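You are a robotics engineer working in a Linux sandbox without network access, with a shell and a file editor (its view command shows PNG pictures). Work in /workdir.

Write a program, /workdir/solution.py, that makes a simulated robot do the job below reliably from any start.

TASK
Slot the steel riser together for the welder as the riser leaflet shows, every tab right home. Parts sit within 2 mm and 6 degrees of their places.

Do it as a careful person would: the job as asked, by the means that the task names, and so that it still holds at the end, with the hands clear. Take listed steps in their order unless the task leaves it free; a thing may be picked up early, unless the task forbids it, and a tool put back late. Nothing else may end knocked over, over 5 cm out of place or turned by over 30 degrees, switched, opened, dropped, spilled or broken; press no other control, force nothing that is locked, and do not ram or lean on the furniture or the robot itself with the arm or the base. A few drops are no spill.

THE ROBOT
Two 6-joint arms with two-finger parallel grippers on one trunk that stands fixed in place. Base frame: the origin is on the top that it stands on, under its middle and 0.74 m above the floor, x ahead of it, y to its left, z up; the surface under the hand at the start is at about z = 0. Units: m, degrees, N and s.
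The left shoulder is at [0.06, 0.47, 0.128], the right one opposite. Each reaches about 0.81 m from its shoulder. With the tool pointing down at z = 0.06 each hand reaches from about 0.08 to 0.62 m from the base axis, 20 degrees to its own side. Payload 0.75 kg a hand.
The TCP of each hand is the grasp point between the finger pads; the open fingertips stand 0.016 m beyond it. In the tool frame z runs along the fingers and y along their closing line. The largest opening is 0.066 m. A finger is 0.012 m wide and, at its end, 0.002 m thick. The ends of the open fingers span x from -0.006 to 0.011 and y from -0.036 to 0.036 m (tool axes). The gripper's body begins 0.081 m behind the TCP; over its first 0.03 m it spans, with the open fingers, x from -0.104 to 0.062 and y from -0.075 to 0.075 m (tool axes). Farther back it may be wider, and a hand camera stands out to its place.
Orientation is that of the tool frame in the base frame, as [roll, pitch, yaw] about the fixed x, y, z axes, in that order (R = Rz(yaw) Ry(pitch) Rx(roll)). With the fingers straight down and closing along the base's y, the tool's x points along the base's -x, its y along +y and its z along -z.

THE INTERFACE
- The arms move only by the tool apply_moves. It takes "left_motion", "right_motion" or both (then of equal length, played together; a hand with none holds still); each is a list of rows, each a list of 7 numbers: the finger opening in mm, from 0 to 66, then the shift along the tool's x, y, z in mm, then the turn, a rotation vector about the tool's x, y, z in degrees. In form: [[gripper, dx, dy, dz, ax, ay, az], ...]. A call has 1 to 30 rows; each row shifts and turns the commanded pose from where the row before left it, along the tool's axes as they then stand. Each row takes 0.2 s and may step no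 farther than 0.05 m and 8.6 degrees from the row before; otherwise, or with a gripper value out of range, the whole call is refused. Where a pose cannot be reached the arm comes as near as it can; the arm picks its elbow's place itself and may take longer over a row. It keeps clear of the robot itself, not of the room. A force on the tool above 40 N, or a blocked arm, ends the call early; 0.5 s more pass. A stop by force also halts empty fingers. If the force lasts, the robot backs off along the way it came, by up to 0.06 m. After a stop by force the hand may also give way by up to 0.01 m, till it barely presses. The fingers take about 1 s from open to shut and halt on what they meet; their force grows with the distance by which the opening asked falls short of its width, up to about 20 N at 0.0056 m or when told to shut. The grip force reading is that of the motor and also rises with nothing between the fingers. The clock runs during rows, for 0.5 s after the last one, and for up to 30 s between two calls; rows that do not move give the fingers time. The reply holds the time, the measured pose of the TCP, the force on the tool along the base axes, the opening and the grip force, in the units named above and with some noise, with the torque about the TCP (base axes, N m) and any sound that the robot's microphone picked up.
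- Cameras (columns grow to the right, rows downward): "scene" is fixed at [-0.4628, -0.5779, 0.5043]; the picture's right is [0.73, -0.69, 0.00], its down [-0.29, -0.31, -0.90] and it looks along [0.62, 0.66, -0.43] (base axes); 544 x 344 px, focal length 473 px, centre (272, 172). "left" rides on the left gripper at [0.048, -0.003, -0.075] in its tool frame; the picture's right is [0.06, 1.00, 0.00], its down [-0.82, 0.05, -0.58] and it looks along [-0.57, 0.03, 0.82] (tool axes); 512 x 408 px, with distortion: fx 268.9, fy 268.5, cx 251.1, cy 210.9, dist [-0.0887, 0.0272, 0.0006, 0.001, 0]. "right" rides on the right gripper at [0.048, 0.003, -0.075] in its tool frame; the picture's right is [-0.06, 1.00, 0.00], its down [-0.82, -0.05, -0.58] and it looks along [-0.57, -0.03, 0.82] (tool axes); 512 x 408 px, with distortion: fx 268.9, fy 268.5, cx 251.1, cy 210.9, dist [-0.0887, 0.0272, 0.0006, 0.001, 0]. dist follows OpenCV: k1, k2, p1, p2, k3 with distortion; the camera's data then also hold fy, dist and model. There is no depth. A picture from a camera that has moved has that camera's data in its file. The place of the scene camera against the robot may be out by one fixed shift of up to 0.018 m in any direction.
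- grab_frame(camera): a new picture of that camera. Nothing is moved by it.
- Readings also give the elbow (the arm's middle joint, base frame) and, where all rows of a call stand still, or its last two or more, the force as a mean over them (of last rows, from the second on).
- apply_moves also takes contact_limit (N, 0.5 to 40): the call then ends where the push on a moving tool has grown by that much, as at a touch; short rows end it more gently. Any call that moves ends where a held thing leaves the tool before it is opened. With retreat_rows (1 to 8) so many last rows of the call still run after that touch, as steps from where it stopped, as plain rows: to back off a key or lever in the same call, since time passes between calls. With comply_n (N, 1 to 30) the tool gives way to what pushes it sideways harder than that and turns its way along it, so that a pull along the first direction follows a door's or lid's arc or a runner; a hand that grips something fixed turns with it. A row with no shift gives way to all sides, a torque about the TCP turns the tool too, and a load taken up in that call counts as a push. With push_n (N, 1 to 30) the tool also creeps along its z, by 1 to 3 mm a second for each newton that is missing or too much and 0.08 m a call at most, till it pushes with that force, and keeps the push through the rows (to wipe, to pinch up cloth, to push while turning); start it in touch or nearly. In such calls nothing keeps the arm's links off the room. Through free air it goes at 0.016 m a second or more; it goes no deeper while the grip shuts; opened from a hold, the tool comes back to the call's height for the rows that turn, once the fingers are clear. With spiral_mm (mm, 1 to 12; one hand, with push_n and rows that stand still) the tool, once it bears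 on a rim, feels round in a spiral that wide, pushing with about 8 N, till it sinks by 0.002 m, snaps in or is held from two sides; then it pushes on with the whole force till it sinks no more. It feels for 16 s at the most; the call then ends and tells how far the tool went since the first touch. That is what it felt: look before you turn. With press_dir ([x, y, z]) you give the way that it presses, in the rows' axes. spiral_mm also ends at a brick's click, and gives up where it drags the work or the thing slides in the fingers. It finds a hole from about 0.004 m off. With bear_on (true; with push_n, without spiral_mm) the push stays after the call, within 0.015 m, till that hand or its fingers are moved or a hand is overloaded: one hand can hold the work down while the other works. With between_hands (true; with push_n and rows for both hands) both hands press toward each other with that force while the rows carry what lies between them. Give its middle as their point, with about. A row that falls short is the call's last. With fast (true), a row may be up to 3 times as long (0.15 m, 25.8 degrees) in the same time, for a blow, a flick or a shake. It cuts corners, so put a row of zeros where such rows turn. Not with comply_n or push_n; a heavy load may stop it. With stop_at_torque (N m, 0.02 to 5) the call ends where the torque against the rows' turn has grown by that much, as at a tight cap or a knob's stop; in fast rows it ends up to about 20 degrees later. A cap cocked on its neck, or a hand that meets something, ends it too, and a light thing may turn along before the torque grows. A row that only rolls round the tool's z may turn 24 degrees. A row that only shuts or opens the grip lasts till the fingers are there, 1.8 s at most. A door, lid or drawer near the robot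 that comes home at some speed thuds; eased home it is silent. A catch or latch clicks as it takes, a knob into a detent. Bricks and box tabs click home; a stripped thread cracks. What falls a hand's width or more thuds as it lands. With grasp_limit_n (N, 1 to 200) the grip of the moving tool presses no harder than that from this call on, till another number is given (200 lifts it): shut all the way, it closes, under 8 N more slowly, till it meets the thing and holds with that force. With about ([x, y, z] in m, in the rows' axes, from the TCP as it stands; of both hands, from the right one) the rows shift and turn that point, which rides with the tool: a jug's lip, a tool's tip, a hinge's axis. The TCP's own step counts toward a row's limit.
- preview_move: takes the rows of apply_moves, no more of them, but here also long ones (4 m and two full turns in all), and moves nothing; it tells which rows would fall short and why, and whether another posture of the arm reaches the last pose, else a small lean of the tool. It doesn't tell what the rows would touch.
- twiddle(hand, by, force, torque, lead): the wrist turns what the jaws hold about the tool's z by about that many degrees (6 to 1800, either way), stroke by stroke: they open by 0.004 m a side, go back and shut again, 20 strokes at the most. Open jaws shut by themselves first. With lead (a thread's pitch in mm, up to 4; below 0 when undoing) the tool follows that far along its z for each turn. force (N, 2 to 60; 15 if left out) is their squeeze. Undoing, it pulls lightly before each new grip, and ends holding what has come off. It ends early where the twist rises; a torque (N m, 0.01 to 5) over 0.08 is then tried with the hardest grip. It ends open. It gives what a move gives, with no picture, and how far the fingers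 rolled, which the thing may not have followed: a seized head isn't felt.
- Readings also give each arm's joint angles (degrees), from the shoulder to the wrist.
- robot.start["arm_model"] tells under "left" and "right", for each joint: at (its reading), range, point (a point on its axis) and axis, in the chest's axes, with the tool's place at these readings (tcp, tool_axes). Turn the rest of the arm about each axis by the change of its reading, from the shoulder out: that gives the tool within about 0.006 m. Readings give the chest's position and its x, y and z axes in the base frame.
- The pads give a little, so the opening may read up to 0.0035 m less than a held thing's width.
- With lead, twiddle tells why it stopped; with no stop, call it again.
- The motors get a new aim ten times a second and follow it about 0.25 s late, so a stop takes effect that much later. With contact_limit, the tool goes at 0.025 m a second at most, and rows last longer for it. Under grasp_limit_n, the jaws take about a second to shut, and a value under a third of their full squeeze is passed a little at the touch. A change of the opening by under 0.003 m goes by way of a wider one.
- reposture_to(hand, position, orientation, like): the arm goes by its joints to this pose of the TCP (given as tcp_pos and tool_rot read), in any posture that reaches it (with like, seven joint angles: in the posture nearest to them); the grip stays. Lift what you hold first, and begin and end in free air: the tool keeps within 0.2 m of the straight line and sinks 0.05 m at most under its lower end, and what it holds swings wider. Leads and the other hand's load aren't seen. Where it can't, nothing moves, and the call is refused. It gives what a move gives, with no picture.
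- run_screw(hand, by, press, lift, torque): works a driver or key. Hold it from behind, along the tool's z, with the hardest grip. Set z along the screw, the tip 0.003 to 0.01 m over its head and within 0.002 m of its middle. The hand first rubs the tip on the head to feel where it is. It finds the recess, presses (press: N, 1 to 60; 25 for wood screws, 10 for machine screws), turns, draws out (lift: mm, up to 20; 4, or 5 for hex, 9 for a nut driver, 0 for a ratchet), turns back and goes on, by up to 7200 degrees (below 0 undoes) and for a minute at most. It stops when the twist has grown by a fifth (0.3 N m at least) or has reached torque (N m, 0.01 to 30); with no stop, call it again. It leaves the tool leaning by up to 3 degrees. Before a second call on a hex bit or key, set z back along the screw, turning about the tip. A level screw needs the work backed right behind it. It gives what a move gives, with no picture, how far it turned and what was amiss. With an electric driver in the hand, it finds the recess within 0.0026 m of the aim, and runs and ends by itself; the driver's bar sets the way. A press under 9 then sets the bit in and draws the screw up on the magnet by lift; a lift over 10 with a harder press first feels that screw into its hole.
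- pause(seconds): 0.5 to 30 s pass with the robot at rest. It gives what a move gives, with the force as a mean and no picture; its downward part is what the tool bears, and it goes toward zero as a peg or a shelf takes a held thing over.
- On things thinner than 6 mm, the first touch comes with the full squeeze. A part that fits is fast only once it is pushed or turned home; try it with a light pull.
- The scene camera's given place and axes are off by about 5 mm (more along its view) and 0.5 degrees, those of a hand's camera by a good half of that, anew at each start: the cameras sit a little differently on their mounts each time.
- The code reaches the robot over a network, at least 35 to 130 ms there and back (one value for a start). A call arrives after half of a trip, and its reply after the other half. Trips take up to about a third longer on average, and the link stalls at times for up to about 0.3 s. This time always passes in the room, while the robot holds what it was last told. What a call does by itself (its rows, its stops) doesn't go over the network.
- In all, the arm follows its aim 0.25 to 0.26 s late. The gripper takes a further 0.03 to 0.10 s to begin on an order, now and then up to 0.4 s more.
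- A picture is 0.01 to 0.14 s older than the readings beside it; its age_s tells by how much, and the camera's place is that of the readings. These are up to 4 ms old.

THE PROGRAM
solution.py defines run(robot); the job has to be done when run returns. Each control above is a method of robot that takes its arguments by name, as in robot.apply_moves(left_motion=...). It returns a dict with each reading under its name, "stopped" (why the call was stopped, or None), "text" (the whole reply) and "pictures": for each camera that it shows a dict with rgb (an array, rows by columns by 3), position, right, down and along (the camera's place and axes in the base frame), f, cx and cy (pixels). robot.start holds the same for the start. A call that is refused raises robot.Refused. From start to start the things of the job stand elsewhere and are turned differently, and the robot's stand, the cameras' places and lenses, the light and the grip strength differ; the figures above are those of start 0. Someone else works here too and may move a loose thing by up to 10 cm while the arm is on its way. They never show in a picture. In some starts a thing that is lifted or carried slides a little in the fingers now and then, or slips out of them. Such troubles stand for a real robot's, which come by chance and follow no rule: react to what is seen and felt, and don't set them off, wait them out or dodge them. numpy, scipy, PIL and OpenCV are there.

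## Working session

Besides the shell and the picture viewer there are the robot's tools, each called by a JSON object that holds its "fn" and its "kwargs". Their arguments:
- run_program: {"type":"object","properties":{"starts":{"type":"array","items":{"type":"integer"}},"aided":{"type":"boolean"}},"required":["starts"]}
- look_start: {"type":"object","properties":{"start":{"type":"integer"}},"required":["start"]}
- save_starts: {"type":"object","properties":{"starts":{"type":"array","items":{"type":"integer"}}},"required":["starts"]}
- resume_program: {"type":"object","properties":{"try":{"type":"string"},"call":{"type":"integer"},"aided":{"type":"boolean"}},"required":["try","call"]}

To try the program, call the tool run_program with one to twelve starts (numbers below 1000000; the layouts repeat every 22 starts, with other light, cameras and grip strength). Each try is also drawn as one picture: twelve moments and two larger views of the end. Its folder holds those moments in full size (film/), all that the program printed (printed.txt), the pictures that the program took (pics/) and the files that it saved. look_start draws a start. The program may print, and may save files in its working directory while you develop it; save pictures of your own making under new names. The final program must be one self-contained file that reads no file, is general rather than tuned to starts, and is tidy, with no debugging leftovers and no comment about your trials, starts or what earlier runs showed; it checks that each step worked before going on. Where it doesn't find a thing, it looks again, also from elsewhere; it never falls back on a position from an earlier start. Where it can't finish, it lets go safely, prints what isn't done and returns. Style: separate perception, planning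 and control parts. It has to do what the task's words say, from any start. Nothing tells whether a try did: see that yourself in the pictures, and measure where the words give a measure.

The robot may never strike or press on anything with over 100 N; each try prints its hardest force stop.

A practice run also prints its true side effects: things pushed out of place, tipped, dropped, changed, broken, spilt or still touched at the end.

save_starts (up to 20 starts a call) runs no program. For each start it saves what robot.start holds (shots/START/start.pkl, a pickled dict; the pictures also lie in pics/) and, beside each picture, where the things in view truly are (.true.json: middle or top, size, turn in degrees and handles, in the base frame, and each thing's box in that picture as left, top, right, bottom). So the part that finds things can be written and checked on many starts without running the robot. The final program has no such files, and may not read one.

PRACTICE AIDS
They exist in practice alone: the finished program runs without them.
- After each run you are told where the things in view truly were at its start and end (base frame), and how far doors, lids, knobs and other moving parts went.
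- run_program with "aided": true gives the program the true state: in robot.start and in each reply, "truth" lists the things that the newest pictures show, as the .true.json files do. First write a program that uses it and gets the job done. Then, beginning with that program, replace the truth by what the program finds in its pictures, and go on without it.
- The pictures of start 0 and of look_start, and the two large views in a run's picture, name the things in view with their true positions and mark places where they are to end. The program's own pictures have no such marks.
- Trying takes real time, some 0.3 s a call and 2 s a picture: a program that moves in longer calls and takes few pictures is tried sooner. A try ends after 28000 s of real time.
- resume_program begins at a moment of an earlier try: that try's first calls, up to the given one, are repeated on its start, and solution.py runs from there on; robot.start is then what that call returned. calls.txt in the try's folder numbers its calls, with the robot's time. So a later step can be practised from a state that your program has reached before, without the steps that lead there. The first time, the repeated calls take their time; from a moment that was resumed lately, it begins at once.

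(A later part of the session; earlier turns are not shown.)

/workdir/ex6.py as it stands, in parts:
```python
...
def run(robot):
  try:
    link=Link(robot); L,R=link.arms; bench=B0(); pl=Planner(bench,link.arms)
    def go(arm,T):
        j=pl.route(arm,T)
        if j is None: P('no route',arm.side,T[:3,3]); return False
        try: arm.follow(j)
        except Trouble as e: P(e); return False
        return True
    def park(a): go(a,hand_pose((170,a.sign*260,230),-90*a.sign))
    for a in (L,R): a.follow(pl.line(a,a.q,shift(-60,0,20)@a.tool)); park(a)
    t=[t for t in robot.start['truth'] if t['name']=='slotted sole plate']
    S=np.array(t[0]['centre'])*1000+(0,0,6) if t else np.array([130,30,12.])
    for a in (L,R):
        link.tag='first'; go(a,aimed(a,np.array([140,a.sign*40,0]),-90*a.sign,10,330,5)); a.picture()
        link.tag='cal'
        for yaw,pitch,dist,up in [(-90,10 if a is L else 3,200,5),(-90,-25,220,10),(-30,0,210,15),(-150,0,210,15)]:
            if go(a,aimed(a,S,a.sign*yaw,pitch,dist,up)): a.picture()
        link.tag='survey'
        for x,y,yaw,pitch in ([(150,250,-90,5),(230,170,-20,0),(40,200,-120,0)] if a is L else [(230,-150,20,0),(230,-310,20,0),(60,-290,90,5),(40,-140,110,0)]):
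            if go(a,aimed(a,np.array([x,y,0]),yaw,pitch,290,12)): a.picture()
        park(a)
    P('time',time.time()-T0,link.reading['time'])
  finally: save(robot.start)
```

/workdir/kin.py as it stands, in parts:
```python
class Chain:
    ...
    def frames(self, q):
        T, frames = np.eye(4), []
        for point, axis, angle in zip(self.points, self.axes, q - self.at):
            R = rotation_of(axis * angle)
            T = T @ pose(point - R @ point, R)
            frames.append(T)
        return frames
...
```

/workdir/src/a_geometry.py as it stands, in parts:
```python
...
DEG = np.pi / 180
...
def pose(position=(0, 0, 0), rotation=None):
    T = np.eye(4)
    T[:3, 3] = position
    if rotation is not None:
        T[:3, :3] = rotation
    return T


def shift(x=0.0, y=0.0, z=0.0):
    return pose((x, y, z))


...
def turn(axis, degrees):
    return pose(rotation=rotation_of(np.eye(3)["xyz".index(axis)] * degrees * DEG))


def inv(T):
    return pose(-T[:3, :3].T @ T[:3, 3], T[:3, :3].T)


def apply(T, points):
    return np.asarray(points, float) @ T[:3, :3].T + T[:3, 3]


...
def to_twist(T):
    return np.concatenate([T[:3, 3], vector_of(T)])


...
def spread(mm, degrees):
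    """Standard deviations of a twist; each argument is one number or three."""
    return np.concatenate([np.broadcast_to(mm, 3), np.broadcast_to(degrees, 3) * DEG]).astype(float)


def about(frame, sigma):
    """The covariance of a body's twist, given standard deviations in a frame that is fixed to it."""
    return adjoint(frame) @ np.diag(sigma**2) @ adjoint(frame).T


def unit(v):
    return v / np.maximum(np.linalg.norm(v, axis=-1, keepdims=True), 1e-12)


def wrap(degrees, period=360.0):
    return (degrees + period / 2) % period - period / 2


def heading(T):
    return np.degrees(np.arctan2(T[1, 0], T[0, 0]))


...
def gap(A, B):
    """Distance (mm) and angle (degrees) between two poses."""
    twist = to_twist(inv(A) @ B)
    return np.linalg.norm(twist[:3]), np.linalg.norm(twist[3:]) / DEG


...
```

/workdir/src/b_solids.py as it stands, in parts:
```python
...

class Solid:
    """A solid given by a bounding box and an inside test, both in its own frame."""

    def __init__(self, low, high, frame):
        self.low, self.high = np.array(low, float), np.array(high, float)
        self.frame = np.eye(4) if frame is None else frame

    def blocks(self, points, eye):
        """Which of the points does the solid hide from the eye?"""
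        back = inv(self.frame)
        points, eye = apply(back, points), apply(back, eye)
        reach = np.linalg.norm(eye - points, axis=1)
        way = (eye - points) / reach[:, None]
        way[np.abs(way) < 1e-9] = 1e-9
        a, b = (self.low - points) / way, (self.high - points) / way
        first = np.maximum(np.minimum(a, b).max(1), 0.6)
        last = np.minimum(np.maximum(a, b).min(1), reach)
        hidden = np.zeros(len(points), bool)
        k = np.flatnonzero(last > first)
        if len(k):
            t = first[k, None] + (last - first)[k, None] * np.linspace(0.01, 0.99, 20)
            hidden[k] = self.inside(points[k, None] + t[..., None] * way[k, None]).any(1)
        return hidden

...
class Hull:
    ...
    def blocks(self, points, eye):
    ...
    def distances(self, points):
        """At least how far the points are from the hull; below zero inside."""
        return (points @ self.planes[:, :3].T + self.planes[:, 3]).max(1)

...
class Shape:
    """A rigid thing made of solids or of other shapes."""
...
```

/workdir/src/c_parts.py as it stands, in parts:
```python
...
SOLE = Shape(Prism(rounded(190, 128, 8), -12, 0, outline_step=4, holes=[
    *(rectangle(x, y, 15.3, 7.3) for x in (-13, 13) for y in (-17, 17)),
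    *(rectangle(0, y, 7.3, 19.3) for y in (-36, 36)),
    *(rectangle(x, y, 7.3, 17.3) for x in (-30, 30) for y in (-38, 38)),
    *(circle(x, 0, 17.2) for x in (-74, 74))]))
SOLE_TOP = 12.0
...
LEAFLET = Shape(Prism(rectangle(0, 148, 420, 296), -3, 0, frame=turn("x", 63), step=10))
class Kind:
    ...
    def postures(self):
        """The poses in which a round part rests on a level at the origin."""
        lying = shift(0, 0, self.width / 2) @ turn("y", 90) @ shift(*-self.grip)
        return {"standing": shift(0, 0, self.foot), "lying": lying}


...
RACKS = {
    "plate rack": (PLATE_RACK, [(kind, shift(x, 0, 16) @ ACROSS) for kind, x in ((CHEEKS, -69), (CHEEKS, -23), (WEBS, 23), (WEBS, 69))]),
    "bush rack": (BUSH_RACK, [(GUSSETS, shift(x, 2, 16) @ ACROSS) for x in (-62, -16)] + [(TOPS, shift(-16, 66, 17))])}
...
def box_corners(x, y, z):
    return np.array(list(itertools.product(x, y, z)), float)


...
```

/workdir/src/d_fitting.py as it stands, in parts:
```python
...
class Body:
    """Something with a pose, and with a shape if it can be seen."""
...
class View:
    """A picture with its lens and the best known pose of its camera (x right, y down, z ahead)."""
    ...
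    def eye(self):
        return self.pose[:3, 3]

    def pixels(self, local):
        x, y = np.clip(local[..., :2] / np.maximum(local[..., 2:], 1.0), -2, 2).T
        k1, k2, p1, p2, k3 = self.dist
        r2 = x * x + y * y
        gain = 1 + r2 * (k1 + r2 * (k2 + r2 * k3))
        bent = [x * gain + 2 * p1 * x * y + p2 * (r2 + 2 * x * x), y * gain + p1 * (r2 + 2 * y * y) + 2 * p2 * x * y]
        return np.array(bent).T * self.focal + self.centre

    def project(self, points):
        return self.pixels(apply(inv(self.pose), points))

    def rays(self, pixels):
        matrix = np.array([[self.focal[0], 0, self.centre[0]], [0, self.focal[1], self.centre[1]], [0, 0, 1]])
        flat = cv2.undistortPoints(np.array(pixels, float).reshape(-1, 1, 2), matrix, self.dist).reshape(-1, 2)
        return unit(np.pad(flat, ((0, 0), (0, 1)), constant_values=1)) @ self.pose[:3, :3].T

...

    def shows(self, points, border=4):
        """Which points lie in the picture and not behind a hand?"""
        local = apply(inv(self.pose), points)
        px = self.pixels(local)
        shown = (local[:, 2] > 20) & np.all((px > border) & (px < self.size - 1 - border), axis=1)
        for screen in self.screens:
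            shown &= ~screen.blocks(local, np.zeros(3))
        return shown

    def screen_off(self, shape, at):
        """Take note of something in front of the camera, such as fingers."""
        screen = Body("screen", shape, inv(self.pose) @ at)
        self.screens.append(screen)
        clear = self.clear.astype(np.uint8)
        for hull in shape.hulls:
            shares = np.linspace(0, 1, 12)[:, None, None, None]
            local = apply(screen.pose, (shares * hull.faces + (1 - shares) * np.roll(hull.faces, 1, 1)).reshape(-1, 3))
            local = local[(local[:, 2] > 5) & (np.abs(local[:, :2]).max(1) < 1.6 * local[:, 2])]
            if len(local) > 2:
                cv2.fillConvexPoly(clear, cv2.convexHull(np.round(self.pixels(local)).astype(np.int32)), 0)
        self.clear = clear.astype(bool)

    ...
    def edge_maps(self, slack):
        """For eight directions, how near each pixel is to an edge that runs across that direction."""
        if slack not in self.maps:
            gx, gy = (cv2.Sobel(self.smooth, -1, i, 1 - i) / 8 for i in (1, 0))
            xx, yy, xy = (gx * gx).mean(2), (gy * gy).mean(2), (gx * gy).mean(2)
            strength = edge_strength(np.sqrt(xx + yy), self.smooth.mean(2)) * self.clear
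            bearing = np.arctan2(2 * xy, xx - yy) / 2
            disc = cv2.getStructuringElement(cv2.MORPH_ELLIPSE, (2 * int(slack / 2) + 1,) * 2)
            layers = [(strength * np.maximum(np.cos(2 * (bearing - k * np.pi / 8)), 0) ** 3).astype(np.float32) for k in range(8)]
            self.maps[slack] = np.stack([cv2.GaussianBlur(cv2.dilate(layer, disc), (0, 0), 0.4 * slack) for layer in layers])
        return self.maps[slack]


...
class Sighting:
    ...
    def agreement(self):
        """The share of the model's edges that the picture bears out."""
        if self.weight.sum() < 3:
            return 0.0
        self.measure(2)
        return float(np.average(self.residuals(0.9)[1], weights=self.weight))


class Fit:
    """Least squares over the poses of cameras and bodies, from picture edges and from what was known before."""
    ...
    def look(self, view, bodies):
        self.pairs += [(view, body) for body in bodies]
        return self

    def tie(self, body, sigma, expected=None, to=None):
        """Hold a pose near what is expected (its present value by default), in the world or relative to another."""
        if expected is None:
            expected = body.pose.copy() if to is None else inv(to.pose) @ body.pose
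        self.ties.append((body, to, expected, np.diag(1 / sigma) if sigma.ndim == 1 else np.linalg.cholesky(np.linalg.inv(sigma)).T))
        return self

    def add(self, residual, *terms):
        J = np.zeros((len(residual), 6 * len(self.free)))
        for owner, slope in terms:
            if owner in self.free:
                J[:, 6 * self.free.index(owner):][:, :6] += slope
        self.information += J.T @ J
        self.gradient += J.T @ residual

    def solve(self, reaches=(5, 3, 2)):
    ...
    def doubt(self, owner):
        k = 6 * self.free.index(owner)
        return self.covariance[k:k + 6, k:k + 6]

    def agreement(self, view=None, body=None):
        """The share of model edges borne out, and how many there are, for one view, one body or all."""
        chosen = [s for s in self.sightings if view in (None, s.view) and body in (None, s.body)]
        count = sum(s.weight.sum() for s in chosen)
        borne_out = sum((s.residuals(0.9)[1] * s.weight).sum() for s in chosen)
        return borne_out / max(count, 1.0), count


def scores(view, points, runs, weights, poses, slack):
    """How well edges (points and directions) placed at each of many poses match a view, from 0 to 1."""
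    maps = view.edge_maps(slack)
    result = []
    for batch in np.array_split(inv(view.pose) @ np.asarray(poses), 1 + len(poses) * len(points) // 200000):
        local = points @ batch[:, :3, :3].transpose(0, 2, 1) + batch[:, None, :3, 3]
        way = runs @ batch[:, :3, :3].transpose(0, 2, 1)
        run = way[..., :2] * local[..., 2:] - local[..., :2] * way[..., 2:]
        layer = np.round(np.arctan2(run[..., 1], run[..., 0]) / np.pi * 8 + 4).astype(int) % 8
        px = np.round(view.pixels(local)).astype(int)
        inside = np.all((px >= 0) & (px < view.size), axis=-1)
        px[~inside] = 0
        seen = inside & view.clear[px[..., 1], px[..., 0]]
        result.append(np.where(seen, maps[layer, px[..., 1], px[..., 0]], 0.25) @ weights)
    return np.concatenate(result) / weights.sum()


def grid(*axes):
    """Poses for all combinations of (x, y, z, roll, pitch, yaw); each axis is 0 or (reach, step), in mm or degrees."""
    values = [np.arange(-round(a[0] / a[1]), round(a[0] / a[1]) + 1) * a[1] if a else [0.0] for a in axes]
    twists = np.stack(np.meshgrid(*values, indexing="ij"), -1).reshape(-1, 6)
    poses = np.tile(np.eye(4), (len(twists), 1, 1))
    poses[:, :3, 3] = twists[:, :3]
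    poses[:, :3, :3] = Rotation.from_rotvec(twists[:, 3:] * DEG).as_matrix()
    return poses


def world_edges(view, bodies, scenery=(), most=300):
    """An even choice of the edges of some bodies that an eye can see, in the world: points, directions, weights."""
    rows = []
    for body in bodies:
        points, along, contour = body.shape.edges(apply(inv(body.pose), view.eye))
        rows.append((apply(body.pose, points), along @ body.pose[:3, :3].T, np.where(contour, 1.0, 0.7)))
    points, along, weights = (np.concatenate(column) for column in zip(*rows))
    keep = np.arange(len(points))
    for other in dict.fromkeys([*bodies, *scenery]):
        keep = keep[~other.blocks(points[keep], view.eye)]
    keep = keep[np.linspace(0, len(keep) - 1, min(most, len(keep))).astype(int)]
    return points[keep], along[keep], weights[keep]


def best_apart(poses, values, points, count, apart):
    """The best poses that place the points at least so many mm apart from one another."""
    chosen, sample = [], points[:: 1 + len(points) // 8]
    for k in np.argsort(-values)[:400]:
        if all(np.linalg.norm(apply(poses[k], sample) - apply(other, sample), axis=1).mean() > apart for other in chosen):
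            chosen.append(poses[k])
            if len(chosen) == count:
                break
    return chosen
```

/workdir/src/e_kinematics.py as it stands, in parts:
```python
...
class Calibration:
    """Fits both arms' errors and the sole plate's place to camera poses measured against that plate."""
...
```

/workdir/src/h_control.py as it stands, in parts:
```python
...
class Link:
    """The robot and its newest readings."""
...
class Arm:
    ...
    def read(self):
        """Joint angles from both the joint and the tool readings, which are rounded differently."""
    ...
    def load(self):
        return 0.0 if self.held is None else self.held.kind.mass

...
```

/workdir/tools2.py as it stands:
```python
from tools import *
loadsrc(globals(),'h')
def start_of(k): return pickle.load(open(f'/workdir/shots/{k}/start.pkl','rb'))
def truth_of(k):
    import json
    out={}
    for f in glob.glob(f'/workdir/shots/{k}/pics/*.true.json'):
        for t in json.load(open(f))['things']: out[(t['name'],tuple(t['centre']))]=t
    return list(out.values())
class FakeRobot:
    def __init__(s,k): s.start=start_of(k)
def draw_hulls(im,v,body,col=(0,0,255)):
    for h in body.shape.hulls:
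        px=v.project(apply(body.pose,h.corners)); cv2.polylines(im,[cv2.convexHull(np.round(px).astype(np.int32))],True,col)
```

View /workdir/v/a.png

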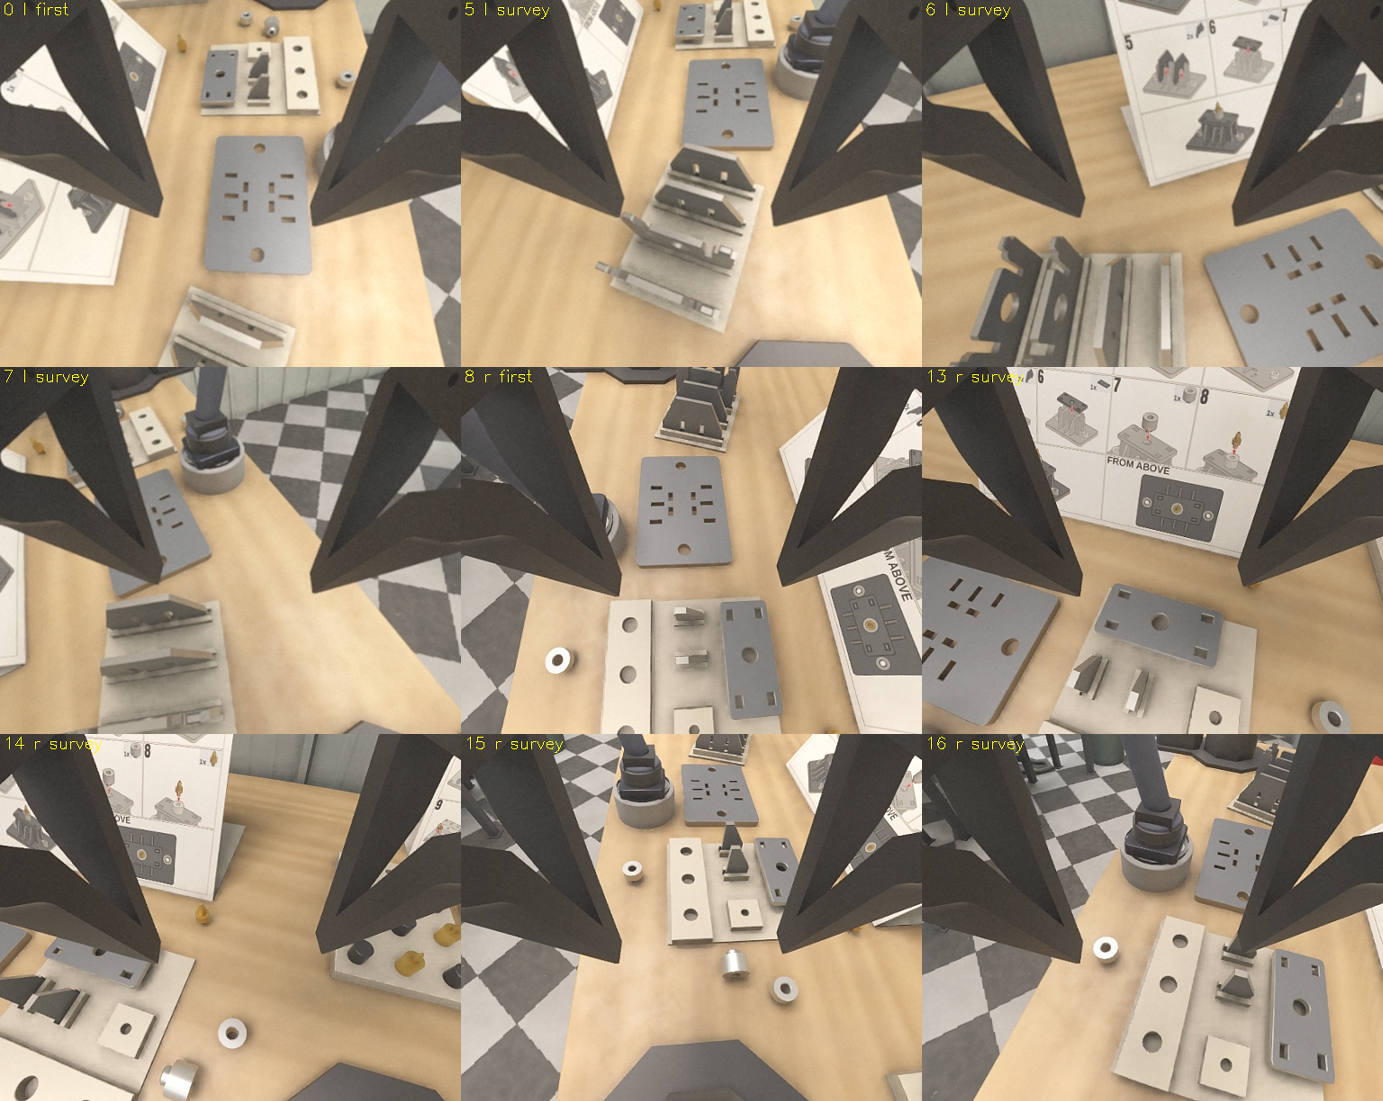

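```bash
cd /workdir; python - <<'E'
s=open('src/d_fitting.py').read()
s=s.replace('''            self.maps[slack] = np.stack([cv2.GaussianBlur(cv2.dilate(layer, disc), (0, 0), 0.4 * slack) for layer in layers])
''','''            layers = np.stack([cv2.GaussianBlur(cv2.dilate(layer, disc), (0, 0), 0.4 * slack) for layer in layers])
            self.maps[slack] = (layers - 0.5 * np.roll(layers, 4, 0) - 0.1) * self.clear
''')
s=s.replace('''"""For eight directions, how near each pixel is to an edge that runs across that direction."""''','''"""For eight directions, how much each pixel speaks for an edge that runs across that direction."""''')
old=s[s.index("def scores("):s.index("def grid(")]
new='''def scores(view, edges, poses, slack):
    """How well edges (points, directions, weights), moved by each of many poses, match a view; 0 if out of sight."""
    points, runs, weights = (np.asarray(column, np.float32) for column in edges)
    maps = np.pad(view.edge_maps(slack), ((0, 0), (1, 1), (1, 1)))
    result = []
    for batch in np.array_split((inv(view.pose) @ poses).astype(np.float32), 1 + len(poses) * len(points) // 60000):
        x, y, z = (batch[:, :3, :3] @ points.T + batch[:, :3, 3:]).transpose(1, 0, 2)
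        dx, dy, dz = (batch[:, :3, :3] @ runs.T).transpose(1, 0, 2)
        layer = (np.arctan2(dy * z - y * dz, dx * z - x * dz) * (8 / np.pi) + 12.5).astype(int) % 8
        column, row = (np.clip(values + 1.5, 0, size + 1).astype(int) for values, size in zip(view.lens(x, y, z), view.size))
        result.append(maps[layer, row, column] @ weights)
    return np.concatenate(result) / max(weights.sum(), 1.0)


'''
s=s.replace(old,new)
old=s[s.index("    def pixels("):s.index("    def project(")]
new='''    def lens(self, x, y, z):
        z = np.maximum(z, 1.0)
        x, y = np.clip(x / z, -2, 2), np.clip(y / z, -2, 2)
        (k1, k2, p1, p2, k3), (fx, fy), (cx, cy) = self.dist.tolist(), self.focal.tolist(), self.centre.tolist()
        r2 = x * x + y * y
        gain = 1 + r2 * (k1 + r2 * (k2 + r2 * k3)) + 2 * p1 * y + 2 * p2 * x
        return (x * gain + p2 * r2) * fx + cx, (y * gain + p1 * r2) * fy + cy

    def pixels(self, local):
        return np.stack(self.lens(*np.moveaxis(local, -1, 0)), -1)

'''
s=s.replace(old,new)
old=s[s.index("    def rays("):s.index("    def shows(")]
s=s.replace(old,'')
old=s[s.index("def world_edges("):s.index("def best_apart(")]
new='''def world_edges(view, bodies, scenery=(), most=200):
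    """An even choice of the edges of some bodies that an eye can see, in the world: points, directions, weights."""
    rows = []
    for body in bodies:
        points, along, contour = body.shape.edges(apply(inv(body.pose), view.eye))
        rows.append((apply(body.pose, points), along @ body.pose[:3, :3].T, np.where(contour, 1.0, 0.7)))
    points, along, weights = (np.concatenate(column) for column in zip(*rows))
    keep = thinned(np.arange(len(points)), 2 * most)
    for other in dict.fromkeys([*bodies, *scenery]):
        keep = keep[~other.blocks(points[keep], view.eye)]
    keep = thinned(keep, most)
    foreshortening = np.linalg.norm(np.cross(along[keep], unit(points[keep] - view.eye)), axis=1)
    return points[keep], along[keep], weights[keep] * foreshortening


def thinned(indices, most):
    return indices[np.linspace(0, len(indices) - 1, min(most, len(indices))).astype(int)]


'''
s=s.replace(old,new)
old=s[s.index("def best_apart("):s.index("\n\n\n",s.index("def best_apart("))] if "\n\n\n" in s[s.index("def best_apart("):] else s[s.index("def best_apart("):]
new='''def best_apart(poses, values, points, count, apart):
    """The best poses that place some points at least so many mm apart from one another."""
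    order = np.argsort(-values)[:3000]
    placed = points @ poses[order, :3, :3].transpose(0, 2, 1) + poses[order, None, :3, 3]
    chosen, free = [], np.ones(len(order), bool)
    while free.any() and len(chosen) < count:
        k = free.argmax()
        chosen.append(poses[order[k]])
        free &= np.linalg.norm(placed - placed[k], axis=2).mean(1) > apart
    return chosen'''
s=s.replace(old,new)
open('src/d_fitting.py','w').write(s)
s=open('src/b_solids.py').read()
s=s.replace('''        points, eye = apply(back, points), apply(back, eye)
        return np.any([solid.blocks(points, eye) for solid in self.solids], axis=0)
''','''        hidden = np.zeros(len(points), bool)
        near = np.flatnonzero(np.greater(*box_span(*self.bounds, points, eye)[::-1]))
        for solid in self.solids if len(near) else ():
            hidden[near] |= solid.blocks(apply(back, points[near]), apply(back, eye))
        return hidden
''')
old=s[s.index("        reach = np.linalg.norm(eye - points, axis=1)"):s.index("        hidden = np.zeros(len(points), bool)\n        k =")]
s=s.replace(old,'''        first, last = box_span(self.low, self.high, points, eye)
''')
s=s.replace("t[..., None] * way[k, None])","t[..., None] * unit(eye - points[k])[:, None])")
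s=s.replace('''class Solid:''','''def box_span(low, high, points, eye):
    """How far from each point its line to the eye enters a box, and how far it leaves it."""
    way = unit(eye - points)
    way[np.abs(way) < 1e-9] = 1e-9
    a, b = (low - points) / way, (high - points) / way
    return np.maximum(np.minimum(a, b).max(1), 0.6), np.minimum(np.maximum(a, b).min(1), np.linalg.norm(eye - points, axis=1))


class Solid:''')
open('src/b_solids.py','w').write(s)
E
cat > src/f_bench.py <<'E'
# ======================================================================================
# Perception of the bench: what stands where.
# ======================================================================================

WORK_AREA = np.array([(-90.0, -440.0), (440.0, 440.0)])
ON_LEVEL = spread((8, 8, 1.0), (0.4, 0.4, 5))
CAMERA_DOUBT = spread(0.8, 0.2)


class Part(Body):
    """A part of the kit: loose, in a rack, or seated on the work."""

    def __init__(self, kind, at, rack=None):
        super().__init__(kind.name, kind.shape, at)
        self.kind, self.rack, self.seat = kind, rack, None


def spots(step, centre=None, reach=0.0):
    """A grid of places on the bench top: all of the work area, or round a centre."""
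    low, high = WORK_AREA if centre is None else (centre[:2] - reach, centre[:2] + reach)
    return np.stack(np.meshgrid(*(np.arange(a, b + step / 2, step) for a, b in zip(low, high)), [0.0]), -1).reshape(-1, 3)


def sweep(views, shape, places, postures, slack, count):
    """The likeliest poses of a shape that is set down at any of some places in any of some postures."""
    size = np.linalg.norm(np.subtract(*shape.bounds))
    poses = np.tile(np.array(postures)[:, None], (1, len(places), 1, 1))
    poses[..., :3, 3] += places
    values = np.zeros(poses.shape[:2])
    for view in views:
        shown = np.flatnonzero(view.shows(places, -size / 4) if size < 100 else view.frames(places, -size / 4))
        tiles = np.unique(np.floor(places[shown, :2] / max(90, size)), axis=0, return_inverse=True)[1].ravel()
        for members in (shown[tiles == tile] for tile in np.unique(tiles)):
            centre = places[members].mean(0)
            moves = np.tile(np.eye(4), (len(members), 1, 1))
            moves[:, :3, 3] = places[members] - centre
            for k, posture in enumerate(postures):
                edges = world_edges(view, [Body("", shape, pose(centre) @ posture)], most=int(np.clip(size / 2, 40, 110)))
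                values[k, members] += scores(view, edges, moves, slack)
    return best_apart(poses.reshape(-1, 4, 4), values.ravel(), box_corners(*np.transpose(shape.bounds)) * (size > 100), count, size / 4)


def level_doubt(body, sigma):
    """The covariance of a body's twist, given standard deviations along the axes of the bench."""
    return about(pose(rotation=body.pose[:3, :3].T), sigma)


def snap(views, bodies, moves, slack, scenery=()):
    """Move some bodies together by whichever of many moves (world poses) matches the views best."""
    values = sum(scores(view, world_edges(view, bodies, scenery), moves, slack) for view in views)
    best = moves[np.argmax(values)]
    for body in bodies:
        body.pose = best @ body.pose


def moves_about(frame, *axes):
    return frame @ grid(*axes) @ inv(frame)


def register(view, bodies, scenery, reach):
    """Find a view's pose against known bodies, from up to some mm off."""
    expected, centre = view.pose.copy(), pose(bodies[0].pose[:3, 3], view.pose[:3, :3])
    edges = world_edges(view, bodies, scenery)
    moves = moves_about(centre, (reach, 3), (reach, 3), (min(reach, 12), 12), 0, 0, (min(reach / 5, 6), 3))
    view.pose = inv(moves[scores(view, edges, moves, 5).argmax()]) @ view.pose
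    return Fit([view], scenery).look(view, bodies).tie(view, spread(reach, reach / 4), expected).solve((8, 5, 3, 2, 2))


class Bench:
    """All that is known to be on the bench."""

    def __init__(self):
        self.sole = self.leaflet = None
        self.racks, self.parts = {}, []

    def bodies(self):
        return [body for body in (self.sole, self.leaflet, *self.racks.values(), *self.parts) if body is not None]

    def find_sole(self, view):
        """Look for the sole plate in a view whose pose may be some degrees out."""
        best, turns = (0.45, None), [shift(0, 0, SOLE_TOP) @ turn("z", yaw) for yaw in range(0, 180, 7)]
        believed = view.pose.copy()
        for at in sweep([view], SOLE, spots(9), turns, 8, 5):
            sole, view.pose = Body("sole plate", SOLE, at), believed
            share, count = register(view, [sole], [], 15).agreement()
            if count > 120 and share > best[0]:
                best = share, believed @ inv(view.pose) @ at
        view.pose = believed
        if best[1] is not None:
            self.sole = Body("sole plate", SOLE, shift(*best[1][:2, 3], SOLE_TOP) @ turn("z", heading(best[1])))
        return self.sole is not None

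    def settle_on(self, views, body, scenery=None, sigma=ON_LEVEL):
        """Fit a body that rests on a level; how far the views bear it out, and with how many edges."""
        fit = Fit([body], self.bodies() if scenery is None else scenery).tie(body, level_doubt(body, sigma))
        for view in views:
            fit.look(view, [body])
        return fit.solve((5, 3, 2)).agreement()

    def find_large(self, name, shape, view, others, places, yaws, least):
        """Look for a large thing in one view, and check it in others."""
        best, scenery = (least, None), [body for body in self.bodies() if body.name != name and getattr(body, "rack", None) != name]
        for at in sweep([view], shape, places, [turn("z", yaw) for yaw in yaws], 7, 3):
            body = Body(name, shape, at)
            snap([view], [body], moves_about(at, (9, 3), (9, 3), 0, 0, 0, (6, 1.5)), 3)
            share, count = self.settle_on([view], body, scenery)
            if share > 0.7 * least:
                share, count = self.settle_on(list(dict.fromkeys([view, *others])), body, scenery)
            print(name, np.round(body.pose[:3, 3]), round(heading(body.pose)), round(share, 2), round(count))
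            if share > best[0] and count > 100:
                best = share, body.pose
        return best[1]

    def find_leaflet(self, view, others):
        at = self.find_large("leaflet", LEAFLET, view, others, spots(12), range(-150, -25, 5), 0.4)
        if at is not None:
            self.leaflet = Body("leaflet", LEAFLET, at)

    def find_rack(self, name, view, others):
        shape, contents = RACKS[name]
        loaded = Shape(shape, *(Shape(kind.shape, frame=place) for kind, place in contents))
        at = self.find_large(name, loaded, view, others, spots(10), range(0, 360, 8), 0.4)
        if at is not None:
            self.racks[name] = Body(name, shape, at)
            self.parts += [Part(kind, at @ place, name) for kind, place in contents]

    def levels(self, places):
        """The places, each raised to the top of the rack or plate under it."""
        places = places.copy()
        for body in [self.sole, *self.racks.values()]:
            for hull in body.shape.hulls:
                top = hull.corners[:, 2].max()
                local = apply(inv(body.pose), places)
                local[:, 2] = top - 1
                over = hull.distances(local) < 0
                places[over, 2] = np.maximum(places[over, 2], top + body.pose[2, 3])
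        return places

    def round_candidates(self, kind, posture, views, places, count):
        """Fitted guesses at a round part, each with its agreement and its count of edges."""
        rest = kind.postures()[posture]
        turns = [turn("z", yaw) @ rest for yaw in (range(0, 360, 20) if posture == "lying" else (0,))]
        found = []
        for at in sweep(views, kind.shape, self.levels(places), turns, 3, count):
            part = Part(kind, at)
            near = [view for view in views if view.shows(at[None, :3, 3], -10)[0]]
            snap(near, [part], moves_about(pose(at[:3, 3]), (4, 1), (4, 1), 0, 0, 0, (10, 10) if posture == "lying" else 0), 2)
            found.append((*self.settle_on(near, part, sigma=spread((3, 3, 1), (1, 1, 10))), part))
        return found


E
python - <<'E'
s=open('/workdir/src/d_fitting.py').read()
old=s[s.index("    def shows("):s.index("    def screen_off(")]
new='''    def frames(self, points, border=4):
        """Which points lie within the picture's frame?"""
        local = apply(inv(self.pose), points)
        px = self.pixels(local)
        return (local[:, 2] > 20) & np.all((px > border) & (px < self.size - 1 - border), axis=1)

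    def shows(self, points, border=4):
        """Which points lie in the picture and not behind a hand?"""
        shown = self.frames(points, border)
        for screen in self.screens:
            shown[shown] = ~screen.blocks(apply(inv(self.pose), points[shown]), np.zeros(3))
        return shown

'''
open('/workdir/src/d_fitting.py','w').write(s.replace(old,new))
E
cat >> tools2.py <<'E'
class Replay:
    """Rebuilds views from a log."""
    def __init__(s,run):
        D=pickle.load(open(run+'/log.pkl','rb')); s.pics=D['pics']; s.moves=D['moves']; s.start=D['start']; s.D=D
        s.link=Link(s); s.arms={a.side:a for a in s.link.arms}
    def view(s,i,logged=False):
        l=s.pics[i]; v=View(l['pic']); v.index=i
        for side,a in s.arms.items(): a.q=l['q'][side]
        tools=l['tools'] if logged else {k:a.tool for k,a in s.arms.items()}
        v.pose=l['pose'].copy() if logged else tools[l['side']]@s.arms[l['side']].model.seat
        for side in s.arms: v.screen_off((fingers if side==l['side'] else whole_hand)(round(max(l['widths'][side],0))),tools[side])
        return v
E
cat > m17.py <<'E'
from tools2 import *
import time
k=int(sys.argv[1]); rp=Replay(f'runs/012_start{k}'); t=time.time()
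bench=Bench(); print('start',k,bench.find_sole(rp.view(0)),bench.sole.pose[:3,3],heading(bench.sole.pose),round(time.time()-t,1))
cal=Calibration([a.model for a in rp.link.arms],bench.sole); out=[]
for i,l in enumerate(rp.pics):
    v=rp.view(i); T0=v.pose.copy(); arm=rp.arms[l['side']]
    n=sum(r[0] is arm.model for r in cal.records)
    f=register(v,[bench.sole],[],[75,24,15,9][min(n,3)]); share,count=f.agreement()
    out.append(f"{i}:{share:.2f}/{count:.0f} {gap(T0,v.pose)[0]:.1f},{gap(T0,v.pose)[1]:.1f}")
    if share>0.45 and count>100: cal.add(arm.model,arm.q,0,v.pose,f.doubt(v)); cal.solve()
print(' '.join(out)); print(bench.sole.pose[:3,3],heading(bench.sole.pose),round(time.time()-t,1))
pickle.dump((bench.sole.pose,[a.model.errors for a in rp.link.arms]),open(f'v/cal{k}.pkl','wb'))
E
for k in 1 3 4 5 7 9; do python m17.py $k; done > v/o1 2>&1 & for k in 11 13 15 17 18 20; do python m17.py $k; done > v/o2 2>&1; wait; cat v/o1 v/o2 | cut -c1-400
```

```text
start 1 True [102.65  39.61  12.  ] 90.54942031047545 2.5
0:0.78/352 23.8,4.6 1:0.74/458 1.4,0.5 2:0.73/371 3.3,0.4 3:0.74/437 3.1,0.3 4:0.79/447 0.6,0.2 5:0.85/233 0.9,0.1 6:0.80/304 2.9,0.3 7:0.84/112 1.4,0.4 8:0.89/269 11.6,2.9 9:0.78/437 1.7,0.2 10:0.82/328 2.3,0.5 11:0.76/455 3.6,0.2 12:0.81/415 0.5,0.1 13:0.85/277 2.9,0.5 14:0.89/37 4.7,0.4 15:0.88/169 3.7,0.4 16:0.88/85 1.9,0.3
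[133.56  51.4   12.  ] 90.88641744616073 7.1
start 3 True [120.85  48.87  12.  ] 94.39745954622458 1.8
0:0.80/362 14.8,2.8 1:0.76/474 1.5,0.4 2:0.79/368 3.4,0.7 3:0.75/427 4.9,0.3 4:0.83/444 2.9,0.6 5:0.86/230 0.7,0.3 6:0.84/331 1.9,0.5 7:0.86/130 1.0,0.2 8:0.88/293 22.3,5.3 9:0.79/425 6.2,0.4 10:0.82/342 3.6,0.2 11:0.76/442 4.1,0.1 12:0.82/438 0.3,0.2 13:0.88/190 3.5,0.7 14:0.96/1 0.1,0.0 15:0.89/172 2.7,0.2 16:0.87/134 1.0,0.2
[132.84  49.82  12.  ] 90.64018979063303 6.7
start 4 True [149.91  61.95  12.  ] 86.38052712639721 1.6
0:0.85/369 28.7,5.5 1:0.82/469 2.3,0.1 2:0.85/359 2.0,0.0 3:0.82/452 4.5,0.2 4:0.83/440 0.8,0.3 5:0.89/227 1.1,0.1 6:0.88/366 2.2,0.6 7:0.91/67 1.1,0.1 8:0.90/274 28.7,5.5 9:0.78/454 1.9,0.4 10:0.84/361 3.4,0.5 11:0.78/420 2.4,0.7 12:0.84/426 1.4,0.3 13:0.88/157 0.3,0.3 14:0.49/8 4.9,2.1 15:0.89/172 3.5,0.3 16:0.89/143 0.6,0.2
[130.57  46.55  12.  ] 89.49281856958795 6.1
start 5 True [141.92  69.04  12.  ] 87.35720436321083 1.7
0:0.85/372 17.9,3.2 1:0.82/474 2.0,0.1 2:0.85/353 3.0,0.5 3:0.79/475 1.4,0.3 4:0.84/441 1.1,0.3 5:0.91/230 1.7,0.1 6:0.88/362 1.9,0.4 7:0.92/107 0.7,0.2 8:0.88/269 13.2,2.8 9:0.77/450 2.6,0.5 10:0.80/352 4.8,0.4 11:0.73/441 4.0,0.4 12:0.82/431 1.2,0.5 13:0.84/228 3.9,0.7 14:0.80/14 4.0,0.4 15:0.87/170 4.3,0.2 16:0.88/113 1.1,0.1
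[132.59  48.71  12.  ] 89.2441513729912 6.7
start 7 True [131.72  55.86  12.  ] 92.2983065891023 1.9
0:0.83/361 5.6,1.1 1:0.79/481 1.4,0.2 2:0.81/364 3.5,0.9 3:0.78/442 2.3,0.2 4:0.84/436 0.7,0.2 5:0.85/227 1.3,0.3 6:0.86/354 0.8,0.3 7:0.90/75 1.5,0.2 8:0.87/271 12.1,5.3 9:0.77/436 1.0,0.3 10:0.79/361 1.7,0.1 11:0.73/450 1.2,0.2 12:0.80/436 1.2,0.3 13:0.82/224 2.2,0.4 14:0.81/44 10.4,0.4 15:0.85/170 3.8,0.4 16:0.89/69 3.2,0.3
[132.64  51.76  12.  ] 90.13972862419125 6.6
start 9 True [150.52  62.03  12.  ] 90.16365538234066 1.8
0:0.80/356 18.3,3.4 1:0.79/464 2.1,0.4 2:0.79/360 3.2,0.4 3:0.79/473 2.1,0.2 4:0.80/435 2.1,0.5 5:0.83/221 1.5,0.2 6:0.84/349 1.5,0.4 7:0.84/71 1.6,0.2 8:0.87/275 27.3,4.8 9:0.76/432 4.1,0.5 10:0.77/350 1.3,0.1 11:0.76/423 0.8,0.3 12:0.82/434 0.9,0.1 13:0.81/167 1.8,0.4 14:0.00/0 0.0,0.0 15:0.84/163 3.0,0.3 16:0.83/107 0.9,0.3
[132.97  45.79  12.  ] 89.40328781799053 6.4
start 11 True [106.96  43.16  12.  ] 89.86367264884505 2.3
0:0.80/356 21.5,4.0 1:0.78/469 2.8,0.5 2:0.77/355 2.2,0.6 3:0.74/447 2.5,0.2 4:0.81/443 0.8,0.3 5:0.83/229 1.2,0.2 6:0.83/363 0.8,0.1 7:0.86/119 1.1,0.3 8:0.92/273 5.1,1.8 9:0.84/434 2.1,0.2 10:0.84/358 1.5,0.2 11:0.79/470 2.5,0.3 12:0.87/446 0.6,0.1 13:0.90/227 1.5,0.4 14:0.96/8 1.6,0.2 15:0.90/169 2.3,0.1 16:0.91/117 1.8,0.2
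[130.97  50.91  12.  ] 90.25224529984445 7.8
start 13 True [125.61  38.4   12.  ] 91.58238938177122 2.0
0:0.77/352 9.1,1.4 1:0.74/476 1.4,0.3 2:0.74/352 4.3,0.6 3:0.70/418 2.0,0.3 4:0.78/423 1.4,0.4 5:0.78/227 2.1,0.6 6:0.80/336 3.3,0.7 7:0.74/76 1.5,0.2 8:0.90/271 5.0,1.5 9:0.80/459 1.0,0.2 10:0.85/364 2.0,0.1 11:0.81/424 1.1,0.7 12:0.87/434 1.5,0.3 13:0.89/194 3.2,0.6 14:0.98/2 0.3,0.1 15:0.90/170 3.1,0.3 16:0.90/111 1.7,0.2
[127.84  49.92  12.  ] 90.3576406424809 6.5
start 15 True [133.76  51.    12.  ] 86.98875198799952 1.7
0:0.86/359 7.0,1.3 1:0.82/469 2.0,0.4 2:0.84/356 2.9,0.5 3:0.81/475 3.1,0.5 4:0.86/431 0.5,0.1 5:0.86/225 0.3,0.2 6:0.88/370 1.3,0.2 7:0.86/72 0.9,0.4 8:0.82/284 4.8,3.2 9:0.73/458 1.9,0.3 10:0.71/370 1.8,0.2 11:0.71/471 1.3,0.0 12:0.78/449 1.5,0.4 13:0.81/238 3.5,0.7 14:0.91/10 2.7,0.4 15:0.84/168 7.2,0.7 16:0.85/102 2.6,0.4
[135.73  47.6   12.  ] 90.12968837668217 6.1
start 17 True [133.38  49.62  12.  ] 92.61806943636263 1.8
0:0.75/366 7.5,0.2 1:0.71/479 3.7,0.5 2:0.72/364 2.3,0.3 3:0.69/444 3.9,0.3 4:0.76/431 1.6,0.2 5:0.83/230 0.9,0.1 6:0.80/340 0.8,0.2 7:0.86/78 1.5,0.5 8:0.89/278 12.4,2.1 9:0.79/435 3.9,0.4 10:0.80/365 1.8,0.2 11:0.77/428 3.1,0.2 12:0.81/430 0.9,0.5 13:0.85/166 1.2,0.4 14:0.86/5 4.3,1.9 15:0.82/168 3.1,0.3 16:0.87/105 1.6,0.4
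[130.89  47.25  12.  ] 89.53655306336839 6.5
start 18 True [129.4   50.27  12.  ] 85.62080229868823 2.4
0:0.78/363 5.7,0.9 1:0.74/474 4.8,0.6 2:0.75/364 0.9,0.2 3:0.72/438 2.5,0.2 4:0.75/438 1.0,0.4 5:0.84/228 1.4,0.1 6:0.81/361 2.9,0.8 7:0.86/102 0.7,0.4 8:0.86/275 23.6,3.3 9:0.76/439 2.1,0.4 10:0.76/358 4.1,0.1 11:0.71/448 1.5,0.4 12:0.76/437 1.9,0.4 13:0.82/204 3.4,0.6 14:0.63/12 3.3,0.2 15:0.85/171 3.3,0.2 16:0.86/107 2.3,0.2
[131.68  49.68  12.  ] 90.01066841764587 7.4
start 20 True [129.21  42.78  12.  ] 91.31071260041954 2.1
0:0.83/362 8.5,1.4 1:0.79/482 3.3,0.2 2:0.82/366 4.3,0.6 3:0.78/435 5.9,0.4 4:0.83/427 1.8,0.5 5:0.82/231 1.1,0.4 6:0.84/308 1.6,0.4 7:0.88/98 1.9,0.4 8:0.84/265 6.9,4.7 9:0.71/452 2.9,0.3 10:0.72/352 1.3,0.5 11:0.71/444 0.8,0.2 12:0.77/428 2.4,0.4 13:0.81/197 5.1,0.9 14:0.73/20 2.5,0.3 15:0.84/169 3.2,0.2 16:0.87/71 2.5,0.4
[126.28  50.11  12.  ] 90.44194062735542 6.4
```

```bash
cd /workdir; cat > m18.py <<'E'
from tools2 import *
import time
k=int(sys.argv[1]); rp=Replay(f'runs/012_start{k}'); t=time.time()
bench=Bench(); S,E=pickle.load(open(f'v/cal{k}.pkl','rb')); bench.sole=Body('sole plate',SOLE,S)
for a,e in zip(rp.link.arms,E): a.model.errors=e
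V=[rp.view(i) for i in range(len(rp.pics))]; out=[]
for v in V:
    T0=v.pose.copy(); f=Fit([v]).look(v,[bench.sole]).tie(v,spread(5,2)).solve((5,3,2))
    if f.agreement()[1]>150:
        e=to_twist(inv(S)@T0@inv(v.pose)@S); out.append(f"{v.index}:{e[0]:.1f},{e[1]:.1f},{e[2]:.1f}|{np.linalg.norm(e[3:])/DEG:.1f}")
    v.pose=T0
print(k,' '.join(out)); print(E[0][:12]/DEG,E[0][12:18]); print(E[1][:12]/DEG,E[1][12:18])
E
for k in 1 3 15 20; do python m18.py $k; done
cat > m19.py <<'E'
from tools2 import *
import time
k=int(sys.argv[1]); rp=Replay(f'runs/012_start{k}'); t=time.time()
bench=Bench(); S,E=pickle.load(open(f'v/cal{k}.pkl','rb')); bench.sole=Body('sole plate',SOLE,S)
for a,e in zip(rp.link.arms,E): a.model.errors=e
V=[rp.view(i) for i in range(len(rp.pics))]
W=pose(S[:3,3]*(1,1,0))@turn('z',wrap(heading(S)+90,180))@shift(-130,-50,0)
TR=[(t['name'],W@pose(np.array(t['centre'])*(1000,1000,0))@turn('z',t['yaw']),t) for t in truth_of(k)]
def err(name,T):
    c=[x for x in TR if x[0]==name]; x=min(c,key=lambda x:np.linalg.norm((x[1]-T)[:2,3])); return (inv(x[1])@T)[:3,3].round(1),round(wrap(heading(T)-heading(x[1])),1)
if __name__=='__main__':
    sv=[V[i] for i in (0,5,6,7,8,13,14,15,16)]
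    for i in (6,13):
        if bench.leaflet is None: bench.find_leaflet(V[i],sv)
    print(k,'LEAF',bench.leaflet and err('riser leaflet',bench.leaflet.pose),round(time.time()-t,1))
    for name,order in(('plate rack',(5,7,6)),('bush rack',(8,16,13))):
        for i in order:
            if name not in bench.racks: bench.find_rack(name,V[i],sv)
        print(k,name.upper(),name in bench.racks and err(name,bench.racks[name].pose),round(time.time()-t,1))
    pickle.dump(({n:b.pose for n,b in bench.racks.items()},bench.leaflet and bench.leaflet.pose),open(f'v/racks{k}.pkl','wb'))
E
python m19.py 1 > v/o1 2>&1 & python m19.py 11 > v/o2 2>&1; wait; cat v/o1 v/o2
```

```text
1 0:0.6,-0.2,0.4|0.3 1:-0.3,0.4,0.0|0.3 2:0.1,0.2,0.0|0.3 3:-0.4,0.0,-0.1|0.2 4:0.2,-0.1,0.0|0.1 5:-0.2,0.1,-0.6|0.1 6:0.8,-0.0,-0.3|0.3 8:-0.4,-0.3,0.3|0.2 9:-0.1,0.3,0.1|0.2 10:0.2,0.0,-0.2|0.1 11:0.1,-0.0,-0.0|0.2 12:-0.0,-0.0,0.1|0.1 13:-0.1,-0.0,-0.7|0.5 15:2.9,-0.7,-1.0|0.2
[ 0.11  1.1  -0.48 -4.13  1.38  0.46 -0.   -0.04  0.02  0.32 -0.01  0.  ] [-0.02 -0.64  0.08  2.62  0.    0.06]
[ 0.24 -0.01  0.06  0.85 -2.75  0.35  0.   -0.    0.01  0.09  0.01 -0.  ] [-0.01  0.62  0.28  2.03  0.33 -7.3 ]
3 0:0.0,0.5,0.0|0.2 1:0.2,-0.1,0.2|0.2 2:0.0,-0.5,-0.1|0.1 3:0.0,0.1,-0.3|0.3 4:-0.0,0.0,0.2|0.4 5:-0.4,0.1,0.2|0.2 6:-0.0,-0.3,0.5|0.4 8:-0.2,0.0,-0.0|0.2 9:-0.1,0.1,0.0|0.1 10:0.0,-0.2,-0.1|0.1 11:0.0,0.0,-0.1|0.1 12:-0.2,0.1,0.2|0.1 13:0.7,0.6,-1.2|0.7 15:1.7,-0.7,-0.7|0.1
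[ 0.61  0.52 -0.76 -3.62  1.07 -3.14  0.   -0.05  0.01 -0.26  0.14 -0.  ] [ 0.1  -1.83 -0.16 -3.62  2.07  2.24]
[ 1.36  0.3   0.2  -3.17 -2.58 -1.3   0.   -0.01  0.01  0.06  0.04  0.  ] [ 0.05  1.73 -0.15  3.84  6.2   6.09]
15 0:-0.0,-0.4,-0.2|0.0 1:0.0,0.2,-0.2|0.3 2:-0.1,0.5,0.3|0.2 3:-0.3,0.0,0.2|0.3 4:-0.1,-0.3,0.1|0.1 5:-0.3,0.0,-0.2|0.1 6:0.5,-0.1,-0.4|0.2 8:0.8,0.6,-0.5|0.2 9:0.0,0.0,-0.3|0.2 10:0.1,-0.4,0.2|0.2 11:-0.4,-0.0,-0.2|0.2 12:-0.1,0.0,0.5|0.2 13:0.9,0.5,-0.1|0.5 15:2.3,-0.7,-1.1|0.5
[-1.01  0.61 -0.07  1.71 -0.72  2.16 -0.    0.   -0.02  0.46 -0.12  0.  ] [ 0.06  0.4   0.23  1.7  -1.34 -2.73]
[ 0.93  0.19 -0.48 -2.5  -1.11 -0.41 -0.    0.   -0.05 -0.23  0.16 -0.  ] [-0.03 -0.46  0.04 -0.6  -0.4  -0.26]
20 0:0.3,0.8,0.0|0.3 1:-0.0,-0.0,0.4|0.2 2:0.1,-0.5,-0.2|0.1 3:-0.1,0.1,-0.4|0.2 4:0.0,-0.1,0.2|0.3 5:-1.3,-0.0,-0.4|0.3 6:0.1,-0.1,-0.0|0.3 8:0.0,0.4,0.4|0.3 9:-0.1,-0.1,-0.2|0.2 10:0.2,0.0,-0.1|0.1 11:-0.1,-0.0,-0.4|0.1 12:0.0,-0.1,0.6|0.3 13:0.8,0.2,-0.7|0.7 15:1.3,-0.5,-0.8|0.1
[-0.35 -0.24  0.26  0.08  1.7  -1.22  0.   -0.03 -0.03 -0.52  0.01  0.  ] [ 0.08  1.32 -0.22 -2.16  2.51  9.51]
[ 0.22 -0.18  0.22  0.72 -0.42 -3.7  -0.   -0.01  0.01  0.02  0.07  0.  ] [ 0.05 -1.33  0.31  1.45  1.06 -4.08]
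leaflet [442. -16.   0.] -88 0.41 94
leaflet [262. -23.  -0.] -50 0.25 36
leaflet [440.  99.  -0.] -89 0.36 99
leaflet [240.  75.  -0.] -134 0.21 214
leaflet [298.  95.   3.] -89 0.61 173
leaflet [440. 120.  -0.] -89 0.4 99
Traceback (most recent call last):
  File "/workdir/m19.py", line 15, in <module>
    print(k,'LEAF',bench.leaflet and err('riser leaflet',bench.leaflet.pose),round(time.time()-t,1))
                                     ~~~^^^^^^^^^^^^^^^^^^^^^^^^^^^^^^^^^^^^
  File "/workdir/m19.py", line 10, in err
    c=[x for x in TR if x[0]==name]; x=min(c,key=lambda x:np.linalg.norm((x[1]-T)[:2,3])); return (inv(x[1])@T)[:3,3].round(1),round(wrap(heading(T)-heading(x[1])),1)
                                       ~~~^^^^^^^^^^^^^^^^^^^^^^^^^^^^^^^^^^^^^^^^^^^^^^^
ValueError: min() iterable argument is empty
leaflet [319. -38.   1.] -87 0.66 167
leaflet [174. -47.   1.] -66 0.23 223
leaflet [441. -45.   0.] -56 0.25 44
11 LEAF (array([ -0. , -88.8,   1. ]), np.float64(1.6)) 0.6
plate rack [172. 264.   1.] -107 0.77 4081
plate rack [172. 265.   1.] 73 0.52 4300
plate rack [ 119. -155.   -0.] -3 0.23 5832
11 PLATE RACK (array([-0.4,  0.1,  0.6]), np.float64(-0.3)) 9.2
bush rack [ 132. -174.    0.] -90 0.8 3933
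bush rack [151. 243.  -0.] 1 0.22 2153
bush rack [168. 269.  -2.] 156 0.24 2157
11 BUSH RACK (array([ 0.2, -0. ,  0.2]), np.float64(-0.1)) 13.7
```

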